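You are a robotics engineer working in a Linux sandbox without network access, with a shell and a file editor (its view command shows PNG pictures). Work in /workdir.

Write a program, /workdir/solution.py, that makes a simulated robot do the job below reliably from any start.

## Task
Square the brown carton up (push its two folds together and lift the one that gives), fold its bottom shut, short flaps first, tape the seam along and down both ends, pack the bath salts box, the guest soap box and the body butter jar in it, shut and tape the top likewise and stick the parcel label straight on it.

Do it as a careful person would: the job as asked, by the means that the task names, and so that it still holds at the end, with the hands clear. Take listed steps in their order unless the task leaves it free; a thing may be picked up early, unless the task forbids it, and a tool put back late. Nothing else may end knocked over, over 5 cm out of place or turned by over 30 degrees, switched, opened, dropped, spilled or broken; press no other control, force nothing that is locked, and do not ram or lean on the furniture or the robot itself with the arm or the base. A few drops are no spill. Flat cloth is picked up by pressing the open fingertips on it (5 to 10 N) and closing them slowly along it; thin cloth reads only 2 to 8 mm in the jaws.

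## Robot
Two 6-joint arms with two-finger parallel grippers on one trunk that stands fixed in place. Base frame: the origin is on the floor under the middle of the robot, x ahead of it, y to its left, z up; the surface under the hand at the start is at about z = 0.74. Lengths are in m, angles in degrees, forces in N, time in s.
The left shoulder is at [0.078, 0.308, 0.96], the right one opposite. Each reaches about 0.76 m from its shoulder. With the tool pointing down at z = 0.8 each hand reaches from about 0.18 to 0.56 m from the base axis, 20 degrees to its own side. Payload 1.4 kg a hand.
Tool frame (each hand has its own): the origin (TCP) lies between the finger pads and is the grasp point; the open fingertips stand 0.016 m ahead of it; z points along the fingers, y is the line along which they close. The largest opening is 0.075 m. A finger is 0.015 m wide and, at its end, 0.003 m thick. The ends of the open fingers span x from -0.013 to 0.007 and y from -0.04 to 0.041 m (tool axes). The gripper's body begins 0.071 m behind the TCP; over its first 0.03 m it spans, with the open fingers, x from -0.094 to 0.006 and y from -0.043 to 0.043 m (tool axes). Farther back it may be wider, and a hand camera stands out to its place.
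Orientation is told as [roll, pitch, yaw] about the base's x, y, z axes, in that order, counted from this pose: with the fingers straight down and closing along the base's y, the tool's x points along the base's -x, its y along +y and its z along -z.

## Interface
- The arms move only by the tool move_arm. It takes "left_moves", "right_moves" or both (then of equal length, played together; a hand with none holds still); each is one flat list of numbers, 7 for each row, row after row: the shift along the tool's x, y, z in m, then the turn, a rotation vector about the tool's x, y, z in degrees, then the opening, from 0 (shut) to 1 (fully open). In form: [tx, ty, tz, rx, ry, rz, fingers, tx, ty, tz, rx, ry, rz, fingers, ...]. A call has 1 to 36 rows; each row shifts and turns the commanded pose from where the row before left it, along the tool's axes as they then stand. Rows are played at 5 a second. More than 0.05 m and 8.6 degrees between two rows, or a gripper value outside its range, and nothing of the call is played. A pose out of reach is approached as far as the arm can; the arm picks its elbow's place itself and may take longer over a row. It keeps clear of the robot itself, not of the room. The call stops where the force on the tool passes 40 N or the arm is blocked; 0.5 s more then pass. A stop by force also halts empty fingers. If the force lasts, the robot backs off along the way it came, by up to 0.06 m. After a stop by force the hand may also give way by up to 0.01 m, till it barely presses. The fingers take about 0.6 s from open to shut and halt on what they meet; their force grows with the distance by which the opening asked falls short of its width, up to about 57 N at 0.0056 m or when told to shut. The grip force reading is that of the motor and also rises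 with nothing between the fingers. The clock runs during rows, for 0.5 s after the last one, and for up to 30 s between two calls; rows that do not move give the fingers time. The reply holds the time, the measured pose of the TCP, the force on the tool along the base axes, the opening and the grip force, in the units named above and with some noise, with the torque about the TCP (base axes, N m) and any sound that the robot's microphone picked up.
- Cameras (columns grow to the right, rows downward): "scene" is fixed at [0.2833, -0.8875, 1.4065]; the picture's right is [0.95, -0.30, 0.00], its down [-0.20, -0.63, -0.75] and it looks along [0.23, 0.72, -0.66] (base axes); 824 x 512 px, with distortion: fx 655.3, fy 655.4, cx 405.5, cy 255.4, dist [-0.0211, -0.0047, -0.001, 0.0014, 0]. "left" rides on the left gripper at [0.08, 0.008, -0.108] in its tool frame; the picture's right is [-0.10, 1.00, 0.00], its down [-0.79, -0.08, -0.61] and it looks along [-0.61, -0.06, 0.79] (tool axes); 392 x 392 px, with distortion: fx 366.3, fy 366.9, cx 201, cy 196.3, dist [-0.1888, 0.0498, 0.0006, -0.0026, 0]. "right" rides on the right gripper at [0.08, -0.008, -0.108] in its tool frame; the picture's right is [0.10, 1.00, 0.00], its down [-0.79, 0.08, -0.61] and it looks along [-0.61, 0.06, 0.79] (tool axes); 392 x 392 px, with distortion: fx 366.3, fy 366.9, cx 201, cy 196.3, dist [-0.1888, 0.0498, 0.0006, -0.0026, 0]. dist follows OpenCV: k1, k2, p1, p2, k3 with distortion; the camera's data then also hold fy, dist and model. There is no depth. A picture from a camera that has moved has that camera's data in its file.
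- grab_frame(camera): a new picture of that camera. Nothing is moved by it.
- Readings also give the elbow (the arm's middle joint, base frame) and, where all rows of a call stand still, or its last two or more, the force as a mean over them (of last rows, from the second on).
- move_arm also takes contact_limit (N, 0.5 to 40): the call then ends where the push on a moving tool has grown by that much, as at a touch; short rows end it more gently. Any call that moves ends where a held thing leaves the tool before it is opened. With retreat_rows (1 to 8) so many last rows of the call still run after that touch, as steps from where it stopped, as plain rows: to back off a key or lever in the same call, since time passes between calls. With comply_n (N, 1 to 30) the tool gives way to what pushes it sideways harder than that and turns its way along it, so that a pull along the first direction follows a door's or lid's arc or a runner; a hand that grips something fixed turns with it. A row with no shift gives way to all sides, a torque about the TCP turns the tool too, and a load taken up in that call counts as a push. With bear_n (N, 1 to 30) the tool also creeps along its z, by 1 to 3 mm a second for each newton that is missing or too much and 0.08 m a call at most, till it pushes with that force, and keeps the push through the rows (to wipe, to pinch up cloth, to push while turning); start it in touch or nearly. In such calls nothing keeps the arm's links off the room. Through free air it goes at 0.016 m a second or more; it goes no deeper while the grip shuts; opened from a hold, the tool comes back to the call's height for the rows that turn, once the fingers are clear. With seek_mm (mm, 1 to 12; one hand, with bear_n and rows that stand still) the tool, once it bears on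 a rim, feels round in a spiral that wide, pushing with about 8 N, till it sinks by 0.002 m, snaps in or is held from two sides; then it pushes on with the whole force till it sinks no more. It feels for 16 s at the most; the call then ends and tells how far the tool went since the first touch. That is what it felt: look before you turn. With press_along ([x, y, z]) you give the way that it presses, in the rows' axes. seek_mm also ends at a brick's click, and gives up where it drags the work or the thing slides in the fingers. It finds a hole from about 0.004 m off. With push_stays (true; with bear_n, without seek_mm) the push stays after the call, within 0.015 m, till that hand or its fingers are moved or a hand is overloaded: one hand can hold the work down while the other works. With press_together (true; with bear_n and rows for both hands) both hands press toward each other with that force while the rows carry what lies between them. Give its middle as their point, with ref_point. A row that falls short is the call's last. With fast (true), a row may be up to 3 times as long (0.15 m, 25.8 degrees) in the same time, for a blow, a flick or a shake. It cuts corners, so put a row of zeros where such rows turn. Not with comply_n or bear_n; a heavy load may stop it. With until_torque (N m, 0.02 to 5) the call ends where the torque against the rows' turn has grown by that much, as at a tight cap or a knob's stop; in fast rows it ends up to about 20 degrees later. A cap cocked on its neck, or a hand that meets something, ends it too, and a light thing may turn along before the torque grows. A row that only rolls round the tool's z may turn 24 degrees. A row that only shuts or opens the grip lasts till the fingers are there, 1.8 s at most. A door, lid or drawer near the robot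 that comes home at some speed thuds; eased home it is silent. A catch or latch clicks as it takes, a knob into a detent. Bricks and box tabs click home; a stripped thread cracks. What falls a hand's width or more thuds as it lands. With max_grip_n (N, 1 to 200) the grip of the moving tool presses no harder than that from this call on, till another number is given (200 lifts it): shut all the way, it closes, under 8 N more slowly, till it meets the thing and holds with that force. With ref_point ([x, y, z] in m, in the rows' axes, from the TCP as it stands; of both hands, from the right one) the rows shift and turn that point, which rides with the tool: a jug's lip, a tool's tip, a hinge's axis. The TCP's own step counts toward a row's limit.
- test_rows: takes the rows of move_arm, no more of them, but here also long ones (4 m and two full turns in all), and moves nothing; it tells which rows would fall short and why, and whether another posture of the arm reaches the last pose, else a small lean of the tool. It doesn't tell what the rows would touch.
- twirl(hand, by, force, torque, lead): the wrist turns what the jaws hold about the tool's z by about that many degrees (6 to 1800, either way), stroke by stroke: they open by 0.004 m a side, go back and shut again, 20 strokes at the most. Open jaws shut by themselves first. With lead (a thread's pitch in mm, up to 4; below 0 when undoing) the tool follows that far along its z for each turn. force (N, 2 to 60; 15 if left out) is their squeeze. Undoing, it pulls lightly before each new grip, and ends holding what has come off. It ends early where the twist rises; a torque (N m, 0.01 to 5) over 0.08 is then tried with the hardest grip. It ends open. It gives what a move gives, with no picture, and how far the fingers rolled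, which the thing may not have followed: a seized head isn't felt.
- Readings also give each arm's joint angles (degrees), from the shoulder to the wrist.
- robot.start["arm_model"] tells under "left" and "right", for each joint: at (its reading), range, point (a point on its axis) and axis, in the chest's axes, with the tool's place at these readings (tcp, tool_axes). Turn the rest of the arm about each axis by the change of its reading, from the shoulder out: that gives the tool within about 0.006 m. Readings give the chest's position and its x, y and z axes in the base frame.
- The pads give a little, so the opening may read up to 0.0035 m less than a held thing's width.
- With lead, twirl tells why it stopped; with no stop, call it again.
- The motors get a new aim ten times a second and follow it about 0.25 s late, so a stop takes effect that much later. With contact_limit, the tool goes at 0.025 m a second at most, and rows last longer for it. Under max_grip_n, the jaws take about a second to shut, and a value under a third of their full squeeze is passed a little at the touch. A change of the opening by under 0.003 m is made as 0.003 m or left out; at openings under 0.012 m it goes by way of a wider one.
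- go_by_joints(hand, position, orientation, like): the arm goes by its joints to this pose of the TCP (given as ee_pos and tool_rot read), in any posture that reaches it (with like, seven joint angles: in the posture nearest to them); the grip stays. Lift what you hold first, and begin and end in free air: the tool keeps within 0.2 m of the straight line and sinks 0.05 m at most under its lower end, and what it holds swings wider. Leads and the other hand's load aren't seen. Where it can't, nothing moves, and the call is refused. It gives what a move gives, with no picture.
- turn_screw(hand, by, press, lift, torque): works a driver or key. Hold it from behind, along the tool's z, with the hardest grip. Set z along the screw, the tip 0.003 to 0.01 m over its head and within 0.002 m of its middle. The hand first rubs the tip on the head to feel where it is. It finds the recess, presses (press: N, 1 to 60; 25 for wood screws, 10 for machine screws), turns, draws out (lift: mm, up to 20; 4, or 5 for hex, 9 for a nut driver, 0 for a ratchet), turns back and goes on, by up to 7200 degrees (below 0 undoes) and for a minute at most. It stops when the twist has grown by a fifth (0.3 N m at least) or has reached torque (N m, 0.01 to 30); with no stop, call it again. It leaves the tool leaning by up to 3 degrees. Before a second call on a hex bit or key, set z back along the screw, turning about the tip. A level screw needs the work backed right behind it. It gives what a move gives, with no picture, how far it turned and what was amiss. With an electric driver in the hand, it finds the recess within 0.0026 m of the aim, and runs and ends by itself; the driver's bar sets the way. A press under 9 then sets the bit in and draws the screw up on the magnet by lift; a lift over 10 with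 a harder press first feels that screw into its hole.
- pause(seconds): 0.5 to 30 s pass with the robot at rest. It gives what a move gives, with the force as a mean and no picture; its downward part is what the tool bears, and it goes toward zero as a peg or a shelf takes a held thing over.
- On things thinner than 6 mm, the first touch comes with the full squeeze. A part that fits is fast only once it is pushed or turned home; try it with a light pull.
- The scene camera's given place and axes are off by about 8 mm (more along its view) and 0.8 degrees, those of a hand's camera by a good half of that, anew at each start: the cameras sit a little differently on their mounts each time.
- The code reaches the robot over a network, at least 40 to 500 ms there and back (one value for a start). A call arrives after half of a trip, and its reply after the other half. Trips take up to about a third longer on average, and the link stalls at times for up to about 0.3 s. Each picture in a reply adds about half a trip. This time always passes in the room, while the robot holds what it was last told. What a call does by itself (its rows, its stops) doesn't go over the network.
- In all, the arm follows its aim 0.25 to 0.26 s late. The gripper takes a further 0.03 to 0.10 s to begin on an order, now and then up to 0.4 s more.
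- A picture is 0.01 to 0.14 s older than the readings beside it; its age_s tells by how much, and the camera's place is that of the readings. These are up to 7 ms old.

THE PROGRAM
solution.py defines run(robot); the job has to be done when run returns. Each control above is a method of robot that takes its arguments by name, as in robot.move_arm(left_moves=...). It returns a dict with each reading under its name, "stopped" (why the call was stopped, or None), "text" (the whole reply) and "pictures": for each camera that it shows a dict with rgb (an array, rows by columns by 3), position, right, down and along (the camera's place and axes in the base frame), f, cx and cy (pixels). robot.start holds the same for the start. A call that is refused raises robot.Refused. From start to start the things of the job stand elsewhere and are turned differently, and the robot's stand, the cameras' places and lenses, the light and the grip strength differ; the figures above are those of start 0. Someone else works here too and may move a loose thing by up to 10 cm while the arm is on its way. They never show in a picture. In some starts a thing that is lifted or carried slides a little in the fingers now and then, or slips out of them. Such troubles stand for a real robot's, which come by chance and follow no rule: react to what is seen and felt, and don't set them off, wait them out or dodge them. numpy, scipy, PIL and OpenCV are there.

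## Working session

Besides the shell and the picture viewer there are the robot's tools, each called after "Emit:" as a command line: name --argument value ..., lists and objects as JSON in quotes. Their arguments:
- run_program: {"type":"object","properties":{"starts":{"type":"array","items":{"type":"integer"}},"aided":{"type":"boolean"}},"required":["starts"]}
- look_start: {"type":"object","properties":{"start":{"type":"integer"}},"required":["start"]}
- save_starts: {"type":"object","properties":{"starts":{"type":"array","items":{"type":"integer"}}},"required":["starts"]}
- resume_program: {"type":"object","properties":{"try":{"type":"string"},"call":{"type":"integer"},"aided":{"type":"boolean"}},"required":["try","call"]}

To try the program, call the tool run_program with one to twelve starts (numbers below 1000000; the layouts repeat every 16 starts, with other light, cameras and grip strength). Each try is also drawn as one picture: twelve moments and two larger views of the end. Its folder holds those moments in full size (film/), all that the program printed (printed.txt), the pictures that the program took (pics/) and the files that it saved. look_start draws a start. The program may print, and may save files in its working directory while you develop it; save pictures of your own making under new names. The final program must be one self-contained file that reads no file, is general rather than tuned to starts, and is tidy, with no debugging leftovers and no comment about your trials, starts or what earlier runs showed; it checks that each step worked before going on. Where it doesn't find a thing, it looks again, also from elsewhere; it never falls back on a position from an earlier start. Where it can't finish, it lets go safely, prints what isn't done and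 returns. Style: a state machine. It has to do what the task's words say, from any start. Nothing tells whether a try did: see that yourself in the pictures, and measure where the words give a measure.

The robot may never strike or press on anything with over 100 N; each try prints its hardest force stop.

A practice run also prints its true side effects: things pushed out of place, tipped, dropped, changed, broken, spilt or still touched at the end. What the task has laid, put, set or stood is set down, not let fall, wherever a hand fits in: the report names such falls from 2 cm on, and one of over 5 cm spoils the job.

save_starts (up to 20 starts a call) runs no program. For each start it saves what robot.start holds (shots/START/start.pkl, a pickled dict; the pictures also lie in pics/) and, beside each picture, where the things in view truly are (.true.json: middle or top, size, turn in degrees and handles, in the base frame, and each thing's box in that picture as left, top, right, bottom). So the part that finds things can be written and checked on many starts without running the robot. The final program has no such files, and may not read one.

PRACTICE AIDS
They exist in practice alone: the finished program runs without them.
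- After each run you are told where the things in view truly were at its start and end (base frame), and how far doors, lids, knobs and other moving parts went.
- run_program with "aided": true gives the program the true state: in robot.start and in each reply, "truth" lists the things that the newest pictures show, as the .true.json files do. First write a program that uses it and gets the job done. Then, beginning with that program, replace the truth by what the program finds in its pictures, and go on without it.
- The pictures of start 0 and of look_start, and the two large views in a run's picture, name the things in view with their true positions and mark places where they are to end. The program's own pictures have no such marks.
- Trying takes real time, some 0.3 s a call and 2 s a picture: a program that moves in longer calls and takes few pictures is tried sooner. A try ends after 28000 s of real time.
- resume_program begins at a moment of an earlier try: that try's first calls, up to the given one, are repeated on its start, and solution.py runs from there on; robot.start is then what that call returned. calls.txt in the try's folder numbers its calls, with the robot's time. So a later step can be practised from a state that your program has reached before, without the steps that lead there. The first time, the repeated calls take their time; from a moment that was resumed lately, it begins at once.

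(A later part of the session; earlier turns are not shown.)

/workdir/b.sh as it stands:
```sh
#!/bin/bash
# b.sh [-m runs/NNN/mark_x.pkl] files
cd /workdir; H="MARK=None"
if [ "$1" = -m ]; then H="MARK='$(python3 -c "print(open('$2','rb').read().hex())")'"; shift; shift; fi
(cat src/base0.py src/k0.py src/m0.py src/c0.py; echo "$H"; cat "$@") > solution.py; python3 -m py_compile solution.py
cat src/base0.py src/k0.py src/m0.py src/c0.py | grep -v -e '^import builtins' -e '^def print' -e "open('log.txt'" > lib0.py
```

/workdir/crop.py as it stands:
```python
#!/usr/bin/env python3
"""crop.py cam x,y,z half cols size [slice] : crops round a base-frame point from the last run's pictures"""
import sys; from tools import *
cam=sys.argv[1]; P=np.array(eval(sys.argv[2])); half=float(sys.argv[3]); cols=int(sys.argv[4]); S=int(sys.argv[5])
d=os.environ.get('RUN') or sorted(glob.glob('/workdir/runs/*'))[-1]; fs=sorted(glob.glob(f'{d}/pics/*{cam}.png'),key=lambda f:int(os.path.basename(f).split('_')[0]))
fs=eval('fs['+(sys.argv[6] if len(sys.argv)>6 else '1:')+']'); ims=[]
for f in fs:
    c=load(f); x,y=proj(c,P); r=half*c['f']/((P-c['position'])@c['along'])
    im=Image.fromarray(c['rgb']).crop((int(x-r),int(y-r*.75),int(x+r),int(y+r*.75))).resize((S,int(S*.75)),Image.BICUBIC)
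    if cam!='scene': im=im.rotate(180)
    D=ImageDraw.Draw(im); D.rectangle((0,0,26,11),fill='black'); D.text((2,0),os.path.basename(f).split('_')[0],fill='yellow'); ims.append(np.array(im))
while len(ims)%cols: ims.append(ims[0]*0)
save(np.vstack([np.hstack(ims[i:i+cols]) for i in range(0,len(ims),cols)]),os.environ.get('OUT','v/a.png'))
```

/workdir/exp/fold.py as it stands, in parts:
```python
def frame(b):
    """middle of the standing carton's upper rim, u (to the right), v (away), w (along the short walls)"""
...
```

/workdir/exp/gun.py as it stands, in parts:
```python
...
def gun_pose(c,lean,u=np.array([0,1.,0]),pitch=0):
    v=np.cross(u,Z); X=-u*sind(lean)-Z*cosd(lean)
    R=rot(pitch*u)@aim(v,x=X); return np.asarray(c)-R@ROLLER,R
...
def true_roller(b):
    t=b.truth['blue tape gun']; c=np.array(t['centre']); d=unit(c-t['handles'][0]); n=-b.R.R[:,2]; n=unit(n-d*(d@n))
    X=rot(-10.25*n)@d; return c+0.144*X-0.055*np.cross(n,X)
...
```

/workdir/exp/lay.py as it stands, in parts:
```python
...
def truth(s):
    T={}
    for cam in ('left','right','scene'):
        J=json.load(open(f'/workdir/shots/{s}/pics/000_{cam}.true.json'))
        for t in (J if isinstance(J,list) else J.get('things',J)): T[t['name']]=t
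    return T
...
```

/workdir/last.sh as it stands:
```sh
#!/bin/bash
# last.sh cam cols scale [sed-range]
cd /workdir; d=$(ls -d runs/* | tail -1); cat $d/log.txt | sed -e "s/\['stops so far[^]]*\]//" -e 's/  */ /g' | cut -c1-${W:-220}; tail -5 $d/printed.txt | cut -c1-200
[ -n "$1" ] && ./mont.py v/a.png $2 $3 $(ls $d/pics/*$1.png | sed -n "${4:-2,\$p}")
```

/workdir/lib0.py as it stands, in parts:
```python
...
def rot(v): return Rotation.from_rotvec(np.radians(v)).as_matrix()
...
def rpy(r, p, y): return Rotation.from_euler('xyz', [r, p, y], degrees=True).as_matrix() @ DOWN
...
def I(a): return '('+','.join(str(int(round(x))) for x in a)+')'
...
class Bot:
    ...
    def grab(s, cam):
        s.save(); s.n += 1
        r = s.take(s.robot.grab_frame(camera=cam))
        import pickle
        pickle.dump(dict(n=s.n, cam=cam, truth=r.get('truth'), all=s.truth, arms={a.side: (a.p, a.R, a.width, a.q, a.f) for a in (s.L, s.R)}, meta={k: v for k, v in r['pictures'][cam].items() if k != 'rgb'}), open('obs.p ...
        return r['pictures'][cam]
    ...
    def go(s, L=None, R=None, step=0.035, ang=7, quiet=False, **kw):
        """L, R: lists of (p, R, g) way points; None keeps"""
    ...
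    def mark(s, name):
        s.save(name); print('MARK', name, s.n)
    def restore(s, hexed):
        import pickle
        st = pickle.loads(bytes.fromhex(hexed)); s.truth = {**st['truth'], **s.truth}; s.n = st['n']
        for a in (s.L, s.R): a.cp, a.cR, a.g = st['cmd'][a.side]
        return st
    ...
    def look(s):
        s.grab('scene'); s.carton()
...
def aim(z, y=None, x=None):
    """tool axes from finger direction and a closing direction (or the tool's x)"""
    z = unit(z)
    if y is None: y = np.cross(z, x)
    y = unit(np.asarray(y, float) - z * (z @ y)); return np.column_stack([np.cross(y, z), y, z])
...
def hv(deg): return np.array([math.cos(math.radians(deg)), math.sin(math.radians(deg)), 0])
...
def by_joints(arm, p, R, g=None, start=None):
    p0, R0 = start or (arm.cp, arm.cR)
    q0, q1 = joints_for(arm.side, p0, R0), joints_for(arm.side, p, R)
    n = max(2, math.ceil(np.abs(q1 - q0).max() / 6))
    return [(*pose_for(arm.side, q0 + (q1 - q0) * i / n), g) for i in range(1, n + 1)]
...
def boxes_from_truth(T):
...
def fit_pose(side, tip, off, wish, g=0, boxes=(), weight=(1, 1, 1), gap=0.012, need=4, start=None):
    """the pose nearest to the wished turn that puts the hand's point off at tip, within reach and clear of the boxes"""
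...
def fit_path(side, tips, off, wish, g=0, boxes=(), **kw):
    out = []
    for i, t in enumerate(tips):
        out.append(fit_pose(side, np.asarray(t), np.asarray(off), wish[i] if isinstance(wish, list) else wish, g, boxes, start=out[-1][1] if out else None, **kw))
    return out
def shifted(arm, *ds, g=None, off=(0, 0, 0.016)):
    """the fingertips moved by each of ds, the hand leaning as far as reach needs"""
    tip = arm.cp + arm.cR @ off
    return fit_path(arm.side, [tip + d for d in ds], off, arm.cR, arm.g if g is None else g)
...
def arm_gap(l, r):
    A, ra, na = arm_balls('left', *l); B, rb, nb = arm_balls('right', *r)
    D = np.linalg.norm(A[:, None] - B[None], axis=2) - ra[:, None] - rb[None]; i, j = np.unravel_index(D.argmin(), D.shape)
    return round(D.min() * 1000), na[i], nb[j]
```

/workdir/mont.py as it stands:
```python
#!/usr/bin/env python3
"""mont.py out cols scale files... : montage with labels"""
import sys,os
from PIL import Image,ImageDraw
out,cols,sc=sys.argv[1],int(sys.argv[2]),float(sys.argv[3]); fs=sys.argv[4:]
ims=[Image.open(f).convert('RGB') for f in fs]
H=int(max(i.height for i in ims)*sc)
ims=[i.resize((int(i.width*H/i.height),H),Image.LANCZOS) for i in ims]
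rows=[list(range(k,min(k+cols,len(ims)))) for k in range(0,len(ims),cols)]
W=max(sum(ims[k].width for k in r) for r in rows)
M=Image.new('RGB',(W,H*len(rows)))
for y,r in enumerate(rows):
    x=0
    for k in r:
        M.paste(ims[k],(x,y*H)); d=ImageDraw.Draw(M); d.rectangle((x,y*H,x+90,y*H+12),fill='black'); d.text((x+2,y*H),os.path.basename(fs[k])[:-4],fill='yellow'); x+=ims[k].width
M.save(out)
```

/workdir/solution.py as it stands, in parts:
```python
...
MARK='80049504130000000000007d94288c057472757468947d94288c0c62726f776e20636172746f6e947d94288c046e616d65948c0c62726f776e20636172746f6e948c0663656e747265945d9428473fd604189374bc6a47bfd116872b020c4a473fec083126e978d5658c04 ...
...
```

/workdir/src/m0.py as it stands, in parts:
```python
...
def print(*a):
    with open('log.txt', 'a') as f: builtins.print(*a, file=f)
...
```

```bash
cd /workdir && ./last.sh
```

```text
 carton (344,-267,876) -94.0 90 bbf=90 bw=89 fbf=90 ftf=1 lbf=90 ltf=1 lw=91 rbf=90 rw=91
#179 t221.8 R p(418,-342,943) e(-7,4,10) eR(1,1,1) f(4,0,7) w75 
 carton (344,-267,876) -94.0 90 bbf=90 bw=89 fbf=90 ftf=1 lbf=90 ltf=1 lw=91 rbf=90 rw=91
[0.17 0.24 0.05] (0,0,-100)
#181 t223.7 R p(395,-337,945) e(-7,-7,12) eR(-1,2,3) f(5,-4,10) w74 
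 carton (336,-255,876) -95.0 90 bbf=90 bw=89 fbf=90 ftf=4 lbf=90 ltf=1 lw=91 rbf=90 rw=91
[0.23 0.03 0.16] -124 (423,-262,876)
#183 t225.6 R p(378,-302,946) e(-11,-4,12) eR(-1,3,3) f(1,-2,7) w74 
 carton (344,-211,876) -100.0 90 bbf=90 bw=89 fbf=90 ftf=1 lbf=90 ltf=1 lw=91 rbf=90 rw=91
[0.08 0.1 0.07] -153 (430,-224,876)
#185 t227.4 R p(380,-254,946) e(-16,0,12) eR(1,3,3) f(-7,-2,6) w74 
 carton (366,-169,876) -104.0 90 bbf=90 btf=1 bw=89 fbf=90 ftf=-1 lbf=90 ltf=1 lw=91 rbf=90 rw=91
[ 0.17 -0.06 0.08] -184 (451,-188,876)
 carton (367,-168,876) -104.0 90 bbf=90 btf=1 bw=89 fbf=90 ftf=-1 lbf=90 ltf=1 lw=91 rbf=90 rw=91
#190 t234.2 R p(425,-256,944) e(-9,4,10) eR(1,2,0) f(6,0,7) w75 
 carton (367,-168,876) -104.0 90 bbf=90 btf=1 bw=89 fbf=90 ftf=-1 lbf=90 ltf=1 lw=91 rbf=90 rw=91
[0.08 0.24 0.03] (0,0,-100)
#192 t236.0 R p(399,-263,945) e(-7,-4,11) eR(-1,2,3) f(5,-2,8) w74 
 carton (354,-165,876) -104.0 90 bbf=90 bw=89 fbf=90 ftf=8 lbf=90 ltf=1 lw=91 rbf=90 rw=91
[0.24 0.13 0.12] -134 (438,-184,876)
#194 t237.9 R p(379,-248,946) e(-13,-5,12) eR(0,3,3) f(4,-3,9) w74 
 carton (355,-145,876) -106.0 90 bbf=90 bw=89 fbf=90 ftf=5 lbf=90 ltf=1 lw=91 rbf=90 rw=91
[ 0.31 -0.09 0.15] -163 (439,-168,876)
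#196 t239.8 R p(382,-221,946) e(-15,1,12) eR(1,3,2) f(4,-1,6) w74 
 carton (381,-121,876) -110.0 90 bbf=90 btf=1 bw=89 fbf=90 ftf=-1 lbf=90 ltf=1 lw=91 rbf=90 rw=91
[ 0.11 -0.11 0.12] -194 (463,-149,876)
 carton (381,-121,876) -110.0 90 bbf=90 btf=1 bw=89 fbf=90 ftf=-1 lbf=90 ltf=1 lw=91 rbf=90 rw=91
MARK spun 199
```

```bash
cd /workdir
cat > exp/x2.py <<'E'
def run(robot):
    b=Bot(robot); b.restore(MARK); b.look()
    m,u,v,w=frame(b); m=m+0.003*Z; print('frame',I(m*1000),u,w)
    dp=np.array([0,0,0.010]); dR=rot([-1,-2,0])
    def G(a,z,l):
        p,R=gun_pose(m+a*u+z*Z+0.015*v,l,-u); return (p+dp,dR@R,0)
    A=np.column_stack([u,v,Z])
    def show():
        b.grab('scene'); m1=frame(b)[0]+0.003*Z; print('    roller',I((true_roller(b)-m1)@A*1000),b.R.tq)
    assert b.go(L=shifted(b.L,-0.2*u-0.03*v,-0.36*u-0.08*v),quiet=True)
    for k in ((-.175,.01,40),(-.175,.01,0),(-.175,.02,-20),(-.175,.03,-35),(-.175,.04,-50),(-.175,.045,-62),(-.22,.08,-40)):
        assert b.go(R=G(*k),step=0.02); show()
E
./b.sh -m runs/062_start5/mark_taped.pkl exp/fold.py exp/gun.py exp/x2.py;  ./dry.py
```

```text
(no output)
```

Emit:
resume_program --try "062_start5" --call 163 --aided true

```text
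start 5: the program crashed; ended at 200 s after 2 calls; force stops 0; side effects: pc gun is still touched; picture: runs/064_start5/film.png
truly, at the start (base frame, m): brown carton middle [0.511, -0.173, 0.742], turned -94.0 degrees; bath salts box middle [0.54, 0.1, 0.763], turned -90.0 degrees; brown carton inside top [0.466, -0.17, 0.828], turned -94.0 degrees; guest soap box middle [0.445, 0.142, 0.759], turned -90.0 degrees; body butter jar middle [0.445, 0.045, 0.764], turned -90.0 degrees; parcel label middle [0.684, 0.07, 0.815], turned -90.0 degrees; brown carton left bottom flap middle [0.424, -0.132, 0.749], turned to 0.0 degrees (shut 90.0, open 0.0); brown carton front bottom flap middle [0.417, -0.166, 0.742], turned to 0.0 degrees (shut 90.0, open 0.0); brown carton back bottom flap middle [0.406, -0.336, 0.752], turned to 0.0 degrees (shut 90.0, open 0.0); brown carton left wall middle [0.513, -0.138, 0.749], turned to 2.0 degrees (shut 90.0, open 0.0); brown carton right bottom flap middle [0.408, -0.371, 0.745], turned to -0.0 degrees (shut 90.0, open 0.0); brown carton back wall middle [0.5, -0.342, 0.752], turned to 178.0 degrees (shut 90.0, open 0.0); brown carton right wall middle [0.497, -0.377, 0.745], turned to 2.0 degrees (shut 90.0, open 0.0); brown carton left top flap middle [0.603, -0.144, 0.749], turned to 0.0 degrees (shut 90.0, open 0.0); brown carton front top flap middle [0.605, -0.179, 0.742], turned to 0.0 degrees (shut 90.0, open 0.0); toiletries tray middle [0.49, 0.1, 0.745], turned -90.0 degrees
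truly, at the end (base frame, m): brown carton middle [0.358, -0.287, 0.876], turned -94.0 degrees; bath salts box middle [0.54, 0.1, 0.763], turned -90.0 degrees; brown carton inside top [0.445, -0.294, 0.921], turned -94.0 degrees; guest soap box middle [0.445, 0.142, 0.759], turned -90.0 degrees; body butter jar middle [0.446, 0.051, 0.764], turned -90.0 degrees; parcel label middle [0.684, 0.07, 0.815], turned -90.0 degrees; blue tape gun middle [0.44, 0.002, 1.043], turned -94.0 degrees; brown carton left wall middle [0.454, -0.17, 0.876], turned to 91.0 degrees (shut 90.0, open 0.0); brown carton left bottom flap middle [0.451, -0.214, 0.923], turned to 89.9 degrees (shut 90.0, open 0.0); toiletries tray middle [0.49, 0.1, 0.745], turned -90.0 degrees; brown carton front bottom flap middle [0.401, -0.29, 0.927], turned to 90.2 degrees (shut 90.0, open 0.0); brown carton back bottom flap middle [0.489, -0.294, 0.927], turned to 90.0 degrees (shut 90.0, open 0.0); label feeder middle [0.71, 0.07, 0.777], turned -90.0 degrees; brown carton back wall middle [0.532, -0.297, 0.876], turned to 89.0 degrees (shut 90.0, open 0.0)
truly, parts that move: brown carton left bottom flap turns from 90 (shut) to 0 (open) degrees: 0 at the start, 0 to 90 on the way, 89.9 at the end; brown carton front bottom flap turns from 90 (shut) to 0 (open) degrees: 0 at the start, 0 to 90.3 on the way, 90.2 at the end; brown carton back bottom flap turns from 90 (shut) to 0 (open) degrees: 0 at the start, 0 to 90.3 on the way, 90 at the end; brown carton left wall turns from 90 (shut) to 0 (open) degrees: 2 at the start, 2 to 91 on the way, 91 at the end; brown carton right bottom flap turns from 90 (shut) to 0 (open) degrees: -0 at the start, -0 to 90 on the way, 89.9 at the end; brown carton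 back wall turns from 90 (shut) to 0 (open) degrees: 178 at the start, 89 to 178 on the way, 89 at the end; brown carton right wall turns from 90 (shut) to 0 (open) degrees: 2 at the start, 2 to 90.9 on the way, 90.9 at the end; brown carton left top flap turns from 90 (shut) to 0 (open) degrees: 0 at the start, 0 to 0 on the way, 0 at the end
Traceback (most recent call last):
  File "solution.py", line 366, in run
    assert b.go(L=shifted(b.L,-0.2*u-0.03*v,-0.36*u-0.08*v),quiet=True)
           ~~~~^^^^^^^^^^^^^^^^^^^^^^^^^^^^^^^^^^^^^^^^^^^^^^^^^^^^^^^^
AssertionError
```

```bash
cd /workdir && ./last.sh; ./crop.py scene 0.44,-0.14,0.96 0.13 4 320 -8:
```

```text
 carton (358,-287,876) -94.0 90 bbf=90 btf=5 bw=89 fbf=90 lbf=90 ltf=1 lw=91 rbf=90 rw=91
frame (443,-291,930) [-0.0698 -0.9976 0. ] [ 0.9986 -0.0523 0. ]
#165 t199.9 L p(398,47,1142) e(62,-354,1) eR(-6,14,-12) f(6,-3,6) w0 left hand out of reach, approached as far as the arm can: row 1 (row 1: the arm would meet the other arm; short by 0.027 m and 0.0 degrees)
  File "solution.py", line 366, in run
    assert b.go(L=shifted(b.L,-0.2*u-0.03*v,-0.36*u-0.08*v),quiet=True)
           ~~~~^^^^^^^^^^^^^^^^^^^^^^^^^^^^^^^^^^^^^^^^^^^^^^^^^^^^^^^^
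AssertionError
```

View /workdir/v/a.png

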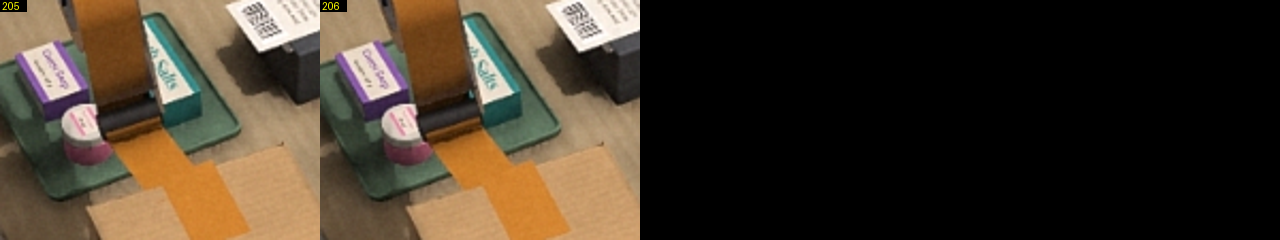

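```bash
cd /workdir && sed -i 's/(-.175,.01,40),/(-.175,-.02,70),(-.175,.01,40),/' exp/x2.py && ./b.sh -m runs/062_start5/mark_161.pkl exp/fold.py exp/gun.py exp/x2.py;  ./dry.py
```

```text
(no output)
```

Emit:
resume_program --try "062_start5" --call 161 --aided true

```text
start 5: the program ran to its end; ended at 214 s after 18 calls; force stops 0; side effects: pc gun is still touched; picture: runs/065_start5/film.png
truly, at the start (base frame, m): brown carton middle [0.511, -0.173, 0.742], turned -94.0 degrees; bath salts box middle [0.54, 0.1, 0.763], turned -90.0 degrees; brown carton inside top [0.466, -0.17, 0.828], turned -94.0 degrees; guest soap box middle [0.445, 0.142, 0.759], turned -90.0 degrees; body butter jar middle [0.445, 0.045, 0.764], turned -90.0 degrees; parcel label middle [0.684, 0.07, 0.815], turned -90.0 degrees; brown carton left bottom flap middle [0.424, -0.132, 0.749], turned to 0.0 degrees (shut 90.0, open 0.0); brown carton front bottom flap middle [0.417, -0.166, 0.742], turned to 0.0 degrees (shut 90.0, open 0.0); brown carton back bottom flap middle [0.406, -0.336, 0.752], turned to 0.0 degrees (shut 90.0, open 0.0); brown carton left wall middle [0.513, -0.138, 0.749], turned to 2.0 degrees (shut 90.0, open 0.0); brown carton right bottom flap middle [0.408, -0.371, 0.745], turned to -0.0 degrees (shut 90.0, open 0.0); brown carton back wall middle [0.5, -0.342, 0.752], turned to 178.0 degrees (shut 90.0, open 0.0); brown carton right wall middle [0.497, -0.377, 0.745], turned to 2.0 degrees (shut 90.0, open 0.0); brown carton left top flap middle [0.603, -0.144, 0.749], turned to 0.0 degrees (shut 90.0, open 0.0); brown carton front top flap middle [0.605, -0.179, 0.742], turned to 0.0 degrees (shut 90.0, open 0.0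); toiletries tray middle [0.49, 0.1, 0.745], turned -90.0 degrees
truly, at the end (base frame, m): brown carton middle [0.358, -0.287, 0.876], turned -94.0 degrees; bath salts box middle [0.54, 0.1, 0.763], turned -90.0 degrees; brown carton inside top [0.445, -0.293, 0.921], turned -94.0 degrees; guest soap box middle [0.445, 0.142, 0.759], turned -90.0 degrees; body butter jar middle [0.446, 0.051, 0.764], turned -90.0 degrees; parcel label middle [0.684, 0.07, 0.815], turned -90.0 degrees; blue tape gun middle [0.457, -0.208, 1.082], turned 85.0 degrees; brown carton left bottom flap middle [0.451, -0.214, 0.923], turned to 89.9 degrees (shut 90.0, open 0.0); brown carton back bottom flap middle [0.488, -0.294, 0.927], turned to 90.0 degrees (shut 90.0, open 0.0); brown carton front bottom flap middle [0.401, -0.29, 0.927], turned to 90.2 degrees (shut 90.0, open 0.0); brown carton right bottom flap middle [0.438, -0.37, 0.923], turned to 89.9 degrees (shut 90.0, open 0.0); brown carton left wall middle [0.453, -0.17, 0.876], turned to 90.9 degrees (shut 90.0, open 0.0); brown carton back wall middle [0.531, -0.297, 0.876], turned to 89.0 degrees (shut 90.0, open 0.0); brown carton right wall middle [0.436, -0.414, 0.876], turned to 91.0 degrees (shut 90.0, open 0.0); brown carton front top flap middle [0.358, -0.287, 0.783], turned to -0.0 degrees (shut 90.0, open 0.0); brown carton right top flap middle [0.436, -0.414, 0.787], turned to -0.4 degrees (shut 90.0, open 0.0)
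truly, parts that move: brown carton left bottom flap turns from 90 (shut) to 0 (open) degrees: 0 at the start, 0 to 90 on the way, 89.9 at the end; brown carton front bottom flap turns from 90 (shut) to 0 (open) degrees: 0 at the start, 0 to 90.3 on the way, 90.2 at the end; brown carton back bottom flap turns from 90 (shut) to 0 (open) degrees: 0 at the start, 0 to 90.3 on the way, 90 at the end; brown carton left wall turns from 90 (shut) to 0 (open) degrees: 2 at the start, 2 to 91 on the way, 90.9 at the end; brown carton right bottom flap turns from 90 (shut) to 0 (open) degrees: -0 at the start, -0 to 90 on the way, 89.9 at the end; brown carton back wall turns from 90 (shut) to 0 (open) degrees: 178 at the start, 89 to 178 on the way, 89 at the end; brown carton right wall turns from 90 (shut) to 0 (open) degrees: 2 at the start, 2 to 91 on the way, 91 at the end; brown carton left top flap turns from 90 (shut) to 0 (open) degrees: 0 at the start, 0 to 0 on the way, 0 at the end
```

```bash
cd /workdir && ./last.sh; ./crop.py scene 0.44,-0.14,0.96 0.13 4 320 -8:
```

```text
 carton (358,-287,876) -94.0 90 bbf=90 btf=2 bw=89 fbf=90 lbf=90 ltf=1 lw=91 rbf=90 rw=91
frame (443,-291,930) [-0.0698 -0.9976 0. ] [ 0.9986 -0.0523 0. ]
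#164 t202.2 R p(484,57,1021) e(-1,-2,-3) eR(2,0,-1) f(3,5,-7) w22 
 roller (-176,0,-18) [ 0.39 -0.08 -0.06]
#166 t204.2 R p(481,-18,1126) e(1,-1,-4) eR(1,0,-1) f(4,6,-4) w22 
 roller (-176,9,19) [ 0.35 -0.06 -0.06]
#168 t206.7 R p(471,-158,1139) e(0,-2,-14) eR(-1,2,-1) f(2,1,-7) w22 
 roller (-164,11,10) [ 0.12 -0.11 -0.04]
#170 t208.2 R p(467,-227,1117) e(1,-4,-21) eR(-3,4,-1) f(5,1,-2) w22 
 roller (-158,14,10) [-0.06 -0.1 -0.02]
#172 t209.4 R p(462,-269,1085) e(-1,-4,-29) eR(-3,6,-1) f(5,1,-1) w22 heard: snap
 roller (-158,8,5) [-0.18 0.19 -0.06]
#174 t210.7 R p(461,-302,1061) e(1,-4,-20) eR(-3,4,-1) f(-1,1,2) w22 
 roller (-163,20,24) [-0.2 0.16 -0.06]
#176 t211.8 R p(462,-320,1045) e(3,-5,-1) eR(-1,0,-2) f(-1,-1,3) w22 
 roller (-166,27,55) [-0.01 0.29 0. ]
#178 t213.8 R p(464,-230,1134) e(-1,3,-16) eR(-1,3,1) f(-5,-2,-7) w22 
 roller (-215,9,71) [-0.11 -0.12 0.03]
```

View /workdir/v/a.png

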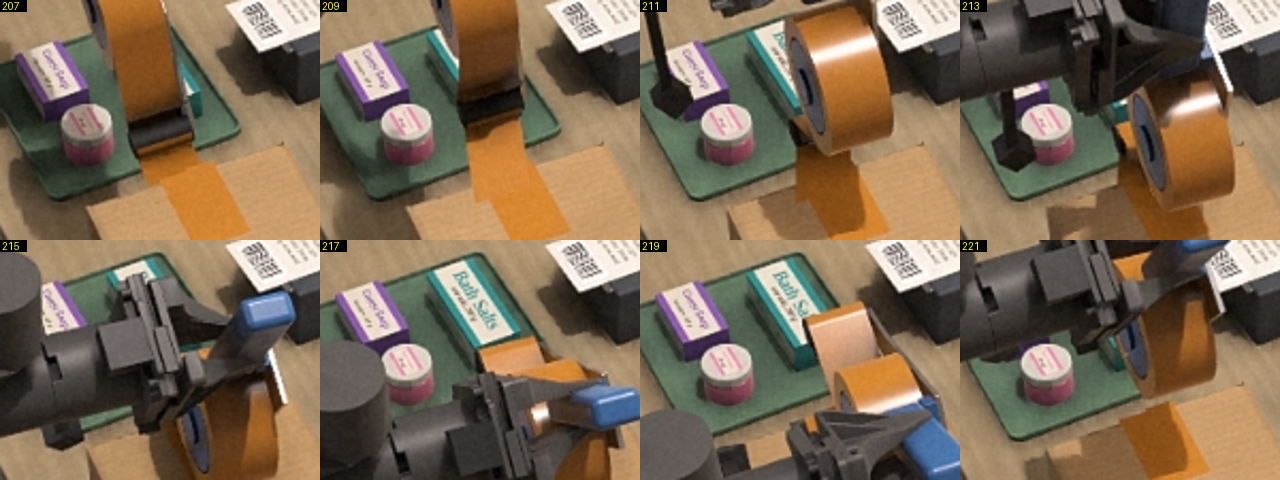

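```bash
cd /workdir
cat > exp/spin.py <<'E'
def box_pose(b):
    c=b.truth['brown carton']; k=np.array(b.truth['brown carton back wall']['centre']); m=(np.array(c['centre'])+k)/2; m[2]+=0.0535
    return m,c['yaw']
def stroke(b,c1,goal,deep=0.008):
    m,yaw=box_pose(b); c1=np.array([*c1,m[2]])
    a0=min((yaw+90*i for i in range(-4,5)),key=lambda a:abs(a-90)); long_=round((a0-yaw)/90)%2==0
    hl,hn=(0.12,0.085) if long_ else (0.085,0.12); turn=min((goal+90*i-a0 for i in range(-4,5)),key=lambda a:abs(a+90))
    def at(f,al,n,z): a=a0+turn*f; return m+(c1-m)*f+al*hv(a)+n*hv(a+90)+z*Z
    box=lambda f:(at(f,0,0,-0.1),rot([0,0,a0+turn*f]),np.array([hl,hn,0.1]))
    def left(f,n,z=-0.03): return fit_pose('left',at(f,hl-0.025,hn+n,z),np.array([0,0,.016]),aim(hv(-25-40*f)-0.8*Z,x=-Z),0,[box(f)])
    def right(f,z): return fit_pose('right',at(f,-0.04,0,z),np.array([0,0,.016]),rpy(0,0,0),0,weight=(3,3,1))
    r=[right(0,z) for z in (0.06,0.02)]; l=[left(0,0.04,0.06),left(0,0.03)]
    assert b.go(R=by_joints(b.R,*r[0])+r[1:],quiet=True)
    assert b.go(R=right(0,-deep),step=0.01)
    assert b.go(L=by_joints(b.L,*l[0])+l[1:],quiet=True); b.look()
    assert b.go(L=left(0,-0.005),step=0.01); b.look()
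    for f in (.33,.66,1):
        F=[f-d for d in (.22,.11,0)]
        assert b.go(L=[left(k,-0.01) for k in F],R=[right(k,-deep) for k in F],step=0.015); b.look(); print('   ',round(a0+turn*f),I(box_pose(b)[0]*1000))
    assert b.go(L=[left(1,0.025),left(1,0.06,0.07)],quiet=True)
    assert b.go(R=[right(1,0.02),right(1,0.05)],quiet=True); b.look()
def run(robot):
    b=Bot(robot); b.restore(MARK); b.look()
    assert b.go(R=fit_path('right',[(0.42,-0.55,0.97),(0.38,-0.5,1.02)],(0,0,0.016),b.R.cR,1),quiet=True)
    stroke(b,(0.48,-0.25),0); stroke(b,(0.47,-0.22),0); b.mark('spun')
E
./b.sh -m runs/061_start5/mark_put.pkl exp/fold.py exp/gun.py exp/spin.py;  ./dry.py
```

```text
(no output)
```

Emit:
resume_program --try "061_start5" --call 174 --aided true

```text
start 5: the program crashed; ended at 237 s after 21 calls; force stops 0; side effects: pc carton back bottom is still touched; picture: runs/066_start5/film.png
truly, at the start (base frame, m): brown carton middle [0.511, -0.173, 0.742], turned -94.0 degrees; bath salts box middle [0.54, 0.1, 0.763], turned -90.0 degrees; brown carton inside top [0.466, -0.17, 0.828], turned -94.0 degrees; guest soap box middle [0.445, 0.142, 0.759], turned -90.0 degrees; body butter jar middle [0.445, 0.045, 0.764], turned -90.0 degrees; parcel label middle [0.684, 0.07, 0.815], turned -90.0 degrees; brown carton left bottom flap middle [0.424, -0.132, 0.749], turned to 0.0 degrees (shut 90.0, open 0.0); brown carton front bottom flap middle [0.417, -0.166, 0.742], turned to 0.0 degrees (shut 90.0, open 0.0); brown carton back bottom flap middle [0.406, -0.336, 0.752], turned to 0.0 degrees (shut 90.0, open 0.0); brown carton left wall middle [0.513, -0.138, 0.749], turned to 2.0 degrees (shut 90.0, open 0.0); brown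 carton right bottom flap middle [0.408, -0.371, 0.745], turned to -0.0 degrees (shut 90.0, open 0.0); brown carton back wall middle [0.5, -0.342, 0.752], turned to 178.0 degrees (shut 90.0, open 0.0); brown carton right wall middle [0.497, -0.377, 0.745], turned to 2.0 degrees (shut 90.0, open 0.0); brown carton left top flap middle [0.603, -0.144, 0.749], turned to 0.0 degrees (shut 90.0, open 0.0); brown carton front top flap middle [0.605, -0.179, 0.742], turned to 0.0 degrees (shut 90.0, open 0.0); toiletries tray middle [0.49, 0.1, 0.745], turned -90.0 degrees
truly, at the end (base frame, m): brown carton middle [0.461, -0.217, 0.876], turned -157.0 degrees; bath salts box middle [0.54, 0.1, 0.763], turned -90.0 degrees; brown carton inside top [0.495, -0.297, 0.921], turned -157.0 degrees; parcel label middle [0.684, 0.07, 0.815], turned -90.0 degrees; brown carton back bottom flap middle [0.514, -0.336, 0.927], turned to 89.7 degrees (shut 90.0, open 0.0); brown carton front bottom flap middle [0.478, -0.256, 0.927], turned to 89.9 degrees (shut 90.0, open 0.0); brown carton right bottom flap middle [0.423, -0.326, 0.923], turned to 89.7 degrees (shut 90.0, open 0.0); brown carton back wall middle [0.531, -0.375, 0.876], turned to 89.1 degrees (shut 90.0, open 0.0); brown carton left bottom flap middle [0.569, -0.266, 0.923], turned to 89.7 degrees (shut 90.0, open 0.0); brown carton right wall middle [0.384, -0.344, 0.876], turned to 90.9 degrees (shut 90.0, open 0.0); brown carton left wall middle [0.608, -0.249, 0.876], turned to 90.9 degrees (shut 90.0, open 0.0); brown carton back top flap middle [0.531, -0.375, 0.783], turned to 0.6 degrees (shut 90.0, open 0.0); brown carton front top flap middle [0.461, -0.217, 0.783], turned to 0.0 degrees (shut 90.0,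 open 0.0); brown carton right top flap middle [0.383, -0.344, 0.787], turned to -0.4 degrees (shut 90.0, open 0.0); brown carton left top flap middle [0.608, -0.249, 0.787], turned to 0.6 degrees (shut 90.0, open 0.0); blue tape gun middle [0.525, -0.565, 0.769], turned 27.0 degrees
truly, parts that move: brown carton left bottom flap turns from 90 (shut) to 0 (open) degrees: 0 at the start, 0 to 89.7 on the way, 89.7 at the end; brown carton front bottom flap turns from 90 (shut) to 0 (open) degrees: 0 at the start, 0 to 90 on the way, 89.9 at the end; brown carton back bottom flap turns from 90 (shut) to 0 (open) degrees: 0 at the start, 0 to 89.8 on the way, 89.7 at the end; brown carton left wall turns from 90 (shut) to 0 (open) degrees: 2 at the start, 2 to 90.9 on the way, 90.9 at the end; brown carton right bottom flap turns from 90 (shut) to 0 (open) degrees: -0 at the start, -0 to 89.7 on the way, 89.7 at the end; brown carton back wall turns from 90 (shut) to 0 (open) degrees: 178 at the start, 89.1 to 178 on the way, 89.1 at the end; brown carton right wall turns from 90 (shut) to 0 (open) degrees: 2 at the start, 2 to 90.9 on the way, 90.9 at the end; brown carton left top flap turns from 90 (shut) to 0 (open) degrees: 0 at the start, 0 to 0.6 on the way, 0.6 at the end
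Traceback (most recent call last):
  File "solution.py", line 381, in run
    stroke(b,(0.48,-0.25),0); stroke(b,(0.47,-0.22),0); b.mark('spun')
                              ~~~~~~^^^^^^^^^^^^^^^^^^
  File "solution.py", line 371, in stroke
    assert b.go(L=by_joints(b.L,*l[0])+l[1:],quiet=True); b.look()
           ~~~~^^^^^^^^^^^^^^^^^^^^^^^^^^^^^^^^^^^^^^^^^
AssertionError
```

```bash
cd /workdir && ./last.sh; ./crop.py scene 0.45,-0.22,0.93 0.24 4 320 -12:
```

```text
 carton (344,-267,876) -94.0 90 bbf=90 bw=89 fbf=90 ftf=1 lbf=90 ltf=1 lw=91 rbf=90 rw=91
#179 t218.2 R p(421,-307,946) e(-7,5,8) eR(1,1,-1) f(4,-1,2) w0 
 carton (344,-267,876) -94.0 90 bbf=90 bw=89 fbf=90 ftf=1 lbf=90 ltf=1 lw=91 rbf=90 rw=91
#182 t223.5 L p(342,-163,906) e(-4,3,-4) eR(1,1,0) f(-6,8,0) w0 
 carton (351,-265,876) -98.0 90 bbf=90 btf=1 bw=89 fbf=90 lbf=90 ltf=1 lw=91 rbf=90 rw=91
#184 t225.6 L p(422,-130,902) e(-2,6,-7) eR(1,1,1) f(-6,8,1) w0 R p(426,-299,945) e(0,0,7) eR(0,0,1) f(7,-1,6) w0 
 carton (378,-231,876) -123.0 90 bbf=90 btf=1 bw=89 fbf=90 lbf=90 ltf=1 lw=91 rbf=90 rw=91
 58 (452,-277,930)
#186 t227.5 L p(504,-137,912) e(2,-1,3) eR(-1,-1,1) f(-8,6,0) w0 R p(426,-276,945) e(-2,1,7) eR(1,0,0) f(-8,-1,-3) w0 
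 carton (426,-215,876) -143.0 90 bbf=90 bw=89 fbf=90 lbf=90 ltf=1 lw=91 rbf=90 rw=91
 29 (479,-284,930)
#188 t229.4 L p(565,-159,902) e(-4,4,-7) eR(1,1,1) f(-9,8,0) w0 R p(438,-249,946) e(-2,1,8) eR(1,0,0) f(-9,-1,-2) w0 
 carton (459,-215,876) -156.0 90 bbf=90 btf=1 bw=89 fbf=90 lbf=90 ltf=1 lw=91 rbf=90 rw=91
 0 (495,-294,930)
 carton (461,-217,876) -157.0 90 bbf=90 btf=1 bw=89 fbf=90 lbf=90 ltf=1 lw=91 rbf=90 rw=91
#194 t235.1 R p(505,-330,945) e(-5,3,8) eR(1,1,0) f(-11,0,-2) w0 
#195 t237.1 L p(409,-244,984) e(85,48,74) eR(2,-5,-12) f(8,-12,2) w0 left hand out of reach, approached as far as the arm can: row 7 (row 7: the arm would meet the other arm; short by 0.013 m and 1.0 degrees)
                              ~~~~~~^^^^^^^^^^^^^^^^^^
  File "solution.py", line 371, in stroke
    assert b.go(L=by_joints(b.L,*l[0])+l[1:],quiet=True); b.look()
           ~~~~^^^^^^^^^^^^^^^^^^^^^^^^^^^^^^^^^^^^^^^^^
AssertionError
```

View /workdir/v/a.png

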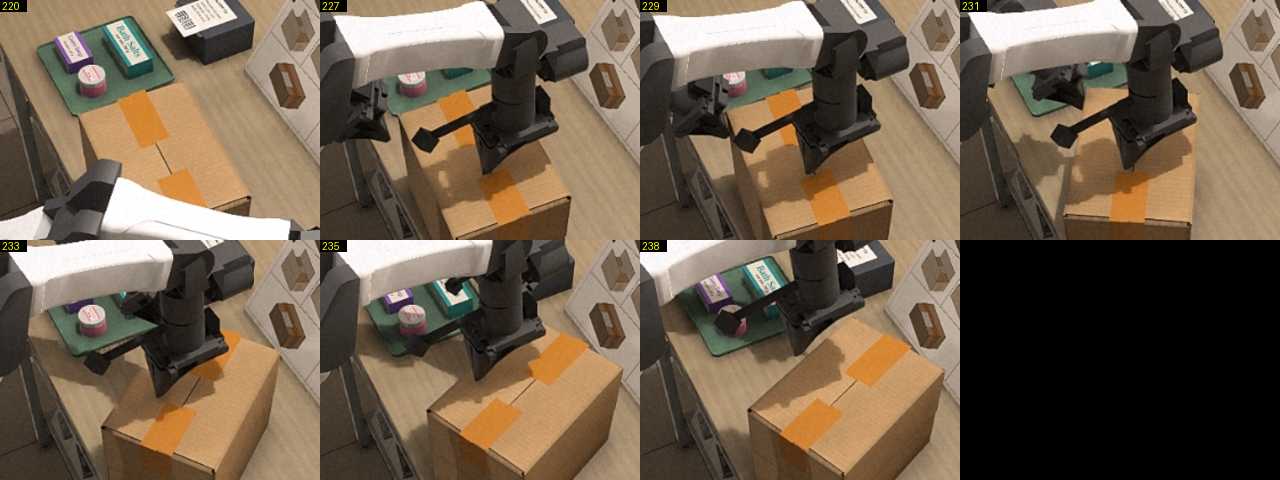

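```bash
cd /workdir
cat > exp/spin.py <<'E'
TIP=np.array([0,0,.016])
def box_pose(b):
    c=b.truth['brown carton']; k=np.array(b.truth['brown carton back wall']['centre']); m=(np.array(c['centre'])+k)/2; m[2]+=0.0535
    return m,c['yaw']
def stroke(b,c1,goal):
    m,yaw=box_pose(b); c1=np.array([*c1,m[2]])
    a0=min((yaw+90*i for i in range(-4,5)),key=lambda a:abs(a-90)); long_=round((a0-yaw)/90)%2==0
    hl,hn=(0.12,0.085) if long_ else (0.085,0.12); turn=min((goal+90*i-a0 for i in range(-4,5)),key=lambda a:abs(a+90))
    def at(f,al,n,z): a=a0+turn*f; return m+(c1-m)*f+al*hv(a)+n*hv(a+90)+z*Z
    box=lambda f:(at(f,0,0,-0.1),rot([0,0,a0+turn*f]),np.array([hl,hn,0.1]))
    def left(f,n,z=-0.03): return fit_pose('left',at(f,hl-0.035,hn+n,z),TIP,aim(hv(-35-30*f)-0.8*Z,x=-Z),0,[box(f)])
    def right(f,n,z=-0.025): return fit_pose('right',at(f,0.035-hl,-hn-n,z),np.array([0.006,0,.016]),aim(-Z,x=hv(a0+turn*f+90)),0,[box(f)])
    r=[right(0,0.035,0.05),right(0,0.03)]; l=[left(0,0.04,0.06),left(0,0.03)]
    print('gap',arm_gap(l[0],r[1]),arm_gap(l[1],r[1]),I(r[1][1][:,2]*100))
    assert b.go(R=by_joints(b.R,*r[0])+r[1:],quiet=True)
    assert b.go(L=by_joints(b.L,*l[0])+l[1:],quiet=True); b.look()
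    assert b.go(L=left(0,0.005),R=right(0,0.005),step=0.01); b.look()
    for f in (.33,.66,1):
        F=[f-d for d in (.22,.11,0)]
        assert b.go(L=[left(k,0.002) for k in F],R=[right(k,0.002) for k in F],step=0.015); b.look(); print('   ',round(a0+turn*f),I(box_pose(b)[0]*1000))
    assert b.go(L=[left(1,0.025),left(1,0.06,0.07)],R=[right(1,0.025),right(1,0.04,0.05)],quiet=True); b.look()
def roll_over(b,dv=-0.03,dz=-0.098,sq=0.018):
    m,yaw=box_pose(b); u=hv(yaw); u=-u if u[1]>0 else u; v=np.cross(Z,u); A=np.column_stack([u,v,Z]); P=m+dv*v+dz*Z
    box=(m,A,np.array([0.12,0.3,0.3]))
    def pose(s,n,d,turn=0):
        side='left' if s<0 else 'right'; tip=P+s*(0.12+n)*u+d
        wish=rot(-turn*u)@aim(-s*1.0*u+0.75*v-0.35*Z,x=-Z+s*0.3*u)
        bx=(box[0]+s*min(n,0)*u,*box[1:])
        return fit_pose(side,tip,TIP,wish,0,[bx]+[x for k,x in boxes_from_truth(b.truth).items() if k not in('BODY',)],gap=0.015)
    l=[pose(-1,0.05,0.1*Z),pose(-1,0.025,0*Z)]; r=[pose(1,0.05,0.1*Z),pose(1,0.025,0*Z)]; print(I(l[1][1][:,2]*100),I(r[1][1][:,2]*100))
    assert b.go(R=by_joints(b.R,*r[0])+r[1:],quiet=True)
    assert b.go(L=by_joints(b.L,*l[0])+l[1:],quiet=True); b.look(); b.mark('sides')
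    def both(n,d,turn=0,**k):
        assert b.go(L=pose(-1,n,d,turn),R=pose(1,n,d,turn),step=0.012,**k); b.look(); t=b.truth; print('    ',I((np.array(t['brown carton']['centre'])+t['brown carton back wall']['centre'])*500),I((np.array(t['brown carton']['centre'])-t['brown carton back wall']['centre'])*1000))
    both(-sq,0*Z)
    for z,t in ((.03,0),(.06,0),(.1,0),(.1,25),(.1,50)): both(-sq,z*Z,t)
    b.mark('hanging')
def run(robot):
    b=Bot(robot); b.restore(MARK); b.look()
    assert b.go(R=fit_path('right',[(0.42,-0.55,0.97),(0.38,-0.5,1.02)],(0,0,0.016),b.R.cR,1),quiet=True)
    stroke(b,(0.48,-0.24),0); stroke(b,(0.47,-0.23),0); b.mark('spun')
    roll_over(b)
E
./b.sh -m runs/061_start5/mark_put.pkl exp/fold.py exp/gun.py exp/spin.py;  ./dry.py; grep -e gap -e '^(' /tmp/dry/log.txt
```

```text
gap (83, 'body', 'fore') (103, 'body', 'fore') (17,-2,-98)
gap (83, 'body', 'fore') (103, 'body', 'fore') (17,-2,-98)
(52,-81,-27) (65,70,-29)
```

Emit:
resume_program --try "061_start5" --call 174 --aided true

```text
start 5: the program ran to its end; ended at 267 s after 44 calls; force stops 0; side effects: pc carton left is still touched; picture: runs/067_start5/film.png
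truly, at the start (base frame, m): brown carton middle [0.511, -0.173, 0.742], turned -94.0 degrees; bath salts box middle [0.54, 0.1, 0.763], turned -90.0 degrees; brown carton inside top [0.466, -0.17, 0.828], turned -94.0 degrees; guest soap box middle [0.445, 0.142, 0.759], turned -90.0 degrees; body butter jar middle [0.445, 0.045, 0.764], turned -90.0 degrees; parcel label middle [0.684, 0.07, 0.815], turned -90.0 degrees; brown carton left bottom flap middle [0.424, -0.132, 0.749], turned to 0.0 degrees (shut 90.0, open 0.0); brown carton front bottom flap middle [0.417, -0.166, 0.742], turned to 0.0 degrees (shut 90.0, open 0.0); brown carton back bottom flap middle [0.406, -0.336, 0.752], turned to 0.0 degrees (shut 90.0, open 0.0); brown carton left wall middle [0.513, -0.138, 0.749], turned to 2.0 degrees (shut 90.0, open 0.0); brown carton right bottom flap middle [0.408, -0.371, 0.745], turned to -0.0 degrees (shut 90.0, open 0.0); brown carton back wall middle [0.5, -0.342, 0.752], turned to 178.0 degrees (shut 90.0, open 0.0); brown carton right wall middle [0.497, -0.377, 0.745], turned to 2.0 degrees (shut 90.0, open 0.0); brown carton left top flap middle [0.603, -0.144, 0.749], turned to 0.0 degrees (shut 90.0, open 0.0); brown carton front top flap middle [0.605, -0.179, 0.742], turned to 0.0 degrees (shut 90.0, open 0.0); toiletries tray middle [0.49, 0.1, 0.745], turned -90.0 degrees
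truly, at the end (base frame, m): brown carton middle [0.284, -0.229, 0.91], turned 18.0 degrees; bath salts box middle [0.54, 0.1, 0.763], turned -90.0 degrees; brown carton inside top [0.289, -0.186, 0.822], turned 18.0 degrees; guest soap box middle [0.445, 0.142, 0.759], turned -90.0 degrees; body butter jar middle [0.454, 0.053, 0.764], turned -86.0 degrees; parcel label middle [0.684, 0.07, 0.815], turned -90.0 degrees; brown carton right top flap middle [0.44, -0.279, 0.854], turned to 1.0 degrees (shut 90.0, open 0.0); brown carton right wall middle [0.414, -0.193, 0.848], turned to 90.9 degrees (shut 90.0, open 0.0); brown carton front top flap middle [0.312, -0.318, 0.915], turned to 0.8 degrees (shut 90.0, open 0.0); brown carton right bottom flap middle [0.36, -0.161, 0.838], turned to 89.7 degrees (shut 90.0, open 0.0); brown carton front bottom flap middle [0.278, -0.181, 0.864], turned to 89.9 degrees (shut 90.0, open 0.0); brown carton back top flap middle [0.345, -0.319, 0.746], turned to 0.8 degrees (shut 90.0, open 0.0); brown carton back bottom flap middle [0.293, -0.181, 0.778], turned to 89.6 degrees (shut 90.0, open 0.0); brown carton left top flap middle [0.213, -0.352, 0.806], turned to -0.1 degrees (shut 90.0, open 0.0); brown carton back wall middle [0.317, -0.23, 0.739], turned to 89.1 degrees (shut 90.0, open 0.0); toiletries tray middle [0.49, 0.1, 0.745], turned -90.0 degrees
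truly, parts that move: brown carton left bottom flap turns from 90 (shut) to 0 (open) degrees: 0 at the start, 0 to 89.7 on the way, 89.7 at the end; brown carton front bottom flap turns from 90 (shut) to 0 (open) degrees: 0 at the start, 0 to 90 on the way, 89.9 at the end; brown carton back bottom flap turns from 90 (shut) to 0 (open) degrees: 0 at the start, 0 to 89.8 on the way, 89.6 at the end; brown carton left wall turns from 90 (shut) to 0 (open) degrees: 2 at the start, 2 to 90.9 on the way, 90.9 at the end; brown carton right bottom flap turns from 90 (shut) to 0 (open) degrees: -0 at the start, -0 to 89.7 on the way, 89.7 at the end; brown carton back wall turns from 90 (shut) to 0 (open) degrees: 178 at the start, 89.1 to 178 on the way, 89.1 at the end; brown carton right wall turns from 90 (shut) to 0 (open) degrees: 2 at the start, 2 to 90.9 on the way, 90.9 at the end; brown carton left top flap turns from 90 (shut) to 0 (open) degrees: 0 at the start, -0.1 to 0.6 on the way, -0.1 at the end
```

```bash
cd /workdir && ./last.sh | sed 's/ [a-z]*=[-0-9]*//g'; ./crop.py scene 0.45,-0.22,0.9 0.26 5 280 -20:
```

```text
 carton (344,-267,876) -94.0 90
gap (83, 'body', 'fore') (103, 'body', 'fore') (17,-2,-98)
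 carton (344,-267,876) -94.0 90
#181 t221.9 L p(334,-171,907) e(-2,3,-3) eR(1,1,0) f(-4,8,0) w0 R p(519,-360,922) e(0,4,1) eR(1,0,0) f(12,-1,1) w0 
 carton (346,-260,876) -97.0 90
#183 t223.8 L p(409,-131,905) e(-1,4,-4) eR(1,0,1) f(-4,5,2) w0 R p(475,-379,924) e(-5,4,3) eR(1,1,1) f(11,-2,3) w0 
 carton (373,-209,876) -127.0 90
 58 (444,-260,930)
#185 t225.7 L p(489,-123,912) e(2,0,3) eR(-1,-1,1) f(-8,6,0) w0 R p(428,-370,925) e(-7,4,5) eR(1,1,1) f(8,-2,1) w0 
 carton (419,-173,876) -155.0 90
 29 (457,-251,930)
#187 t227.6 L p(563,-143,911) e(3,-2,2) eR(-1,-1,1) f(-9,6,-2) w0 R p(388,-330,926) e(-7,4,6) eR(1,2,2) f(4,-2,2) w0 
 carton (466,-151,876) 179.0 90
 0 (466,-238,930)
 carton (467,-152,876) 179.0 90
gap (46, 'body', 'fore') (69, 'body', 'fore') (43,1,-90)
 carton (467,-152,876) 179.0 90
#194 t239.8 L p(328,-178,907) e(-4,1,-3) eR(0,1,0) f(-5,7,0) w0 R p(597,-287,929) e(6,4,7) eR(1,-2,-1) f(12,0,3) w0 
 carton (474,-147,876) 176.0 90
#196 t241.8 L p(376,-119,902) e(-2,3,-8) eR(1,1,1) f(4,-6,-2) w0 R p(552,-343,924) e(2,1,3) eR(0,-1,1) f(12,-2,2) w0 
 carton (522,-155,876) 144.0 90
 60 (472,-226,930)
#198 t243.8 L p(445,-91,911) e(2,1,1) eR(0,0,1) f(-4,5,1) w0 R p(486,-366,923) e(-4,3,2) eR(1,1,1) f(10,-2,2) w0 
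 carton (560,-188,876) 114.0 90
 30 (482,-224,930)
#200 t245.7 L p(519,-97,912) e(4,-1,3) eR(0,-1,1) f(-9,5,0) w0 R p(410,-354,926) e(-10,4,6) eR(1,2,1) f(6,-1,0) w0 
 carton (560,-233,876) 86.0 90
 0 (474,-228,930)
 carton (560,-233,876) 86.0 90
MARK spun 203
(52,-81,-27) (63,73,-27)
 carton (560,-233,876) 86.0 90
MARK sides 206
#207 t259.6 L p(463,-94,832) e(19,17,-3) eR(2,-2,6) f(-2,14,4) w0 R p(428,-351,836) e(1,-11,1) eR(-4,-1,-2) f(-1,-12,-2) w0 
 carton (579,-233,876) 83.0 90
 (493,-224,876) (172,-19,0)
#209 t261.2 L p(452,-96,847) e(9,15,-18) eR(3,2,4) f(6,7,-5) w0 R p(432,-354,864) e(5,-14,-1) eR(-6,-1,-3) f(1,-9,-4) w0 
 carton (576,-226,897) 86.0 90
 (490,-222,898) (173,-9,-1)
#211 t262.4 L p(451,-96,876) e(8,15,-19) eR(3,2,4) f(2,8,-6) w0 R p(433,-356,893) e(6,-15,-2) eR(-5,-1,-3) f(2,-7,-4) w0 
 carton (576,-226,925) 87.0 90
 (490,-222,926) (173,-7,-1)
#213 t263.9 L p(452,-96,916) e(9,15,-19) eR(3,1,4) f(0,9,-5) w0 R p(432,-356,933) e(5,-16,-2) eR(-5,0,-3) f(1,-8,-4) w0 
 carton (576,-228,965) 86.0 90
 (489,-224,966) (174,-9,-1)
#215 t265.5 L p(451,-108,937) e(6,3,-1) eR(1,-2,1) f(-6,5,-1) w0 R p(428,-343,943) e(-1,-2,5) eR(-1,-1,0) f(-5,4,0) w0 
 carton (265,-191,911) 46.0 159
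 (294,-202,830) (-57,23,162)
#217 t267.3 L p(452,-112,940) e(3,0,0) eR(0,-1,0) f(-8,5,-1) w0 R p(431,-337,947) e(-2,4,7) eR(1,-1,0) f(-5,4,-1) w0 
 carton (284,-229,910) 18.0 168
 (300,-230,824) (-33,1,171)
MARK hanging 218
```

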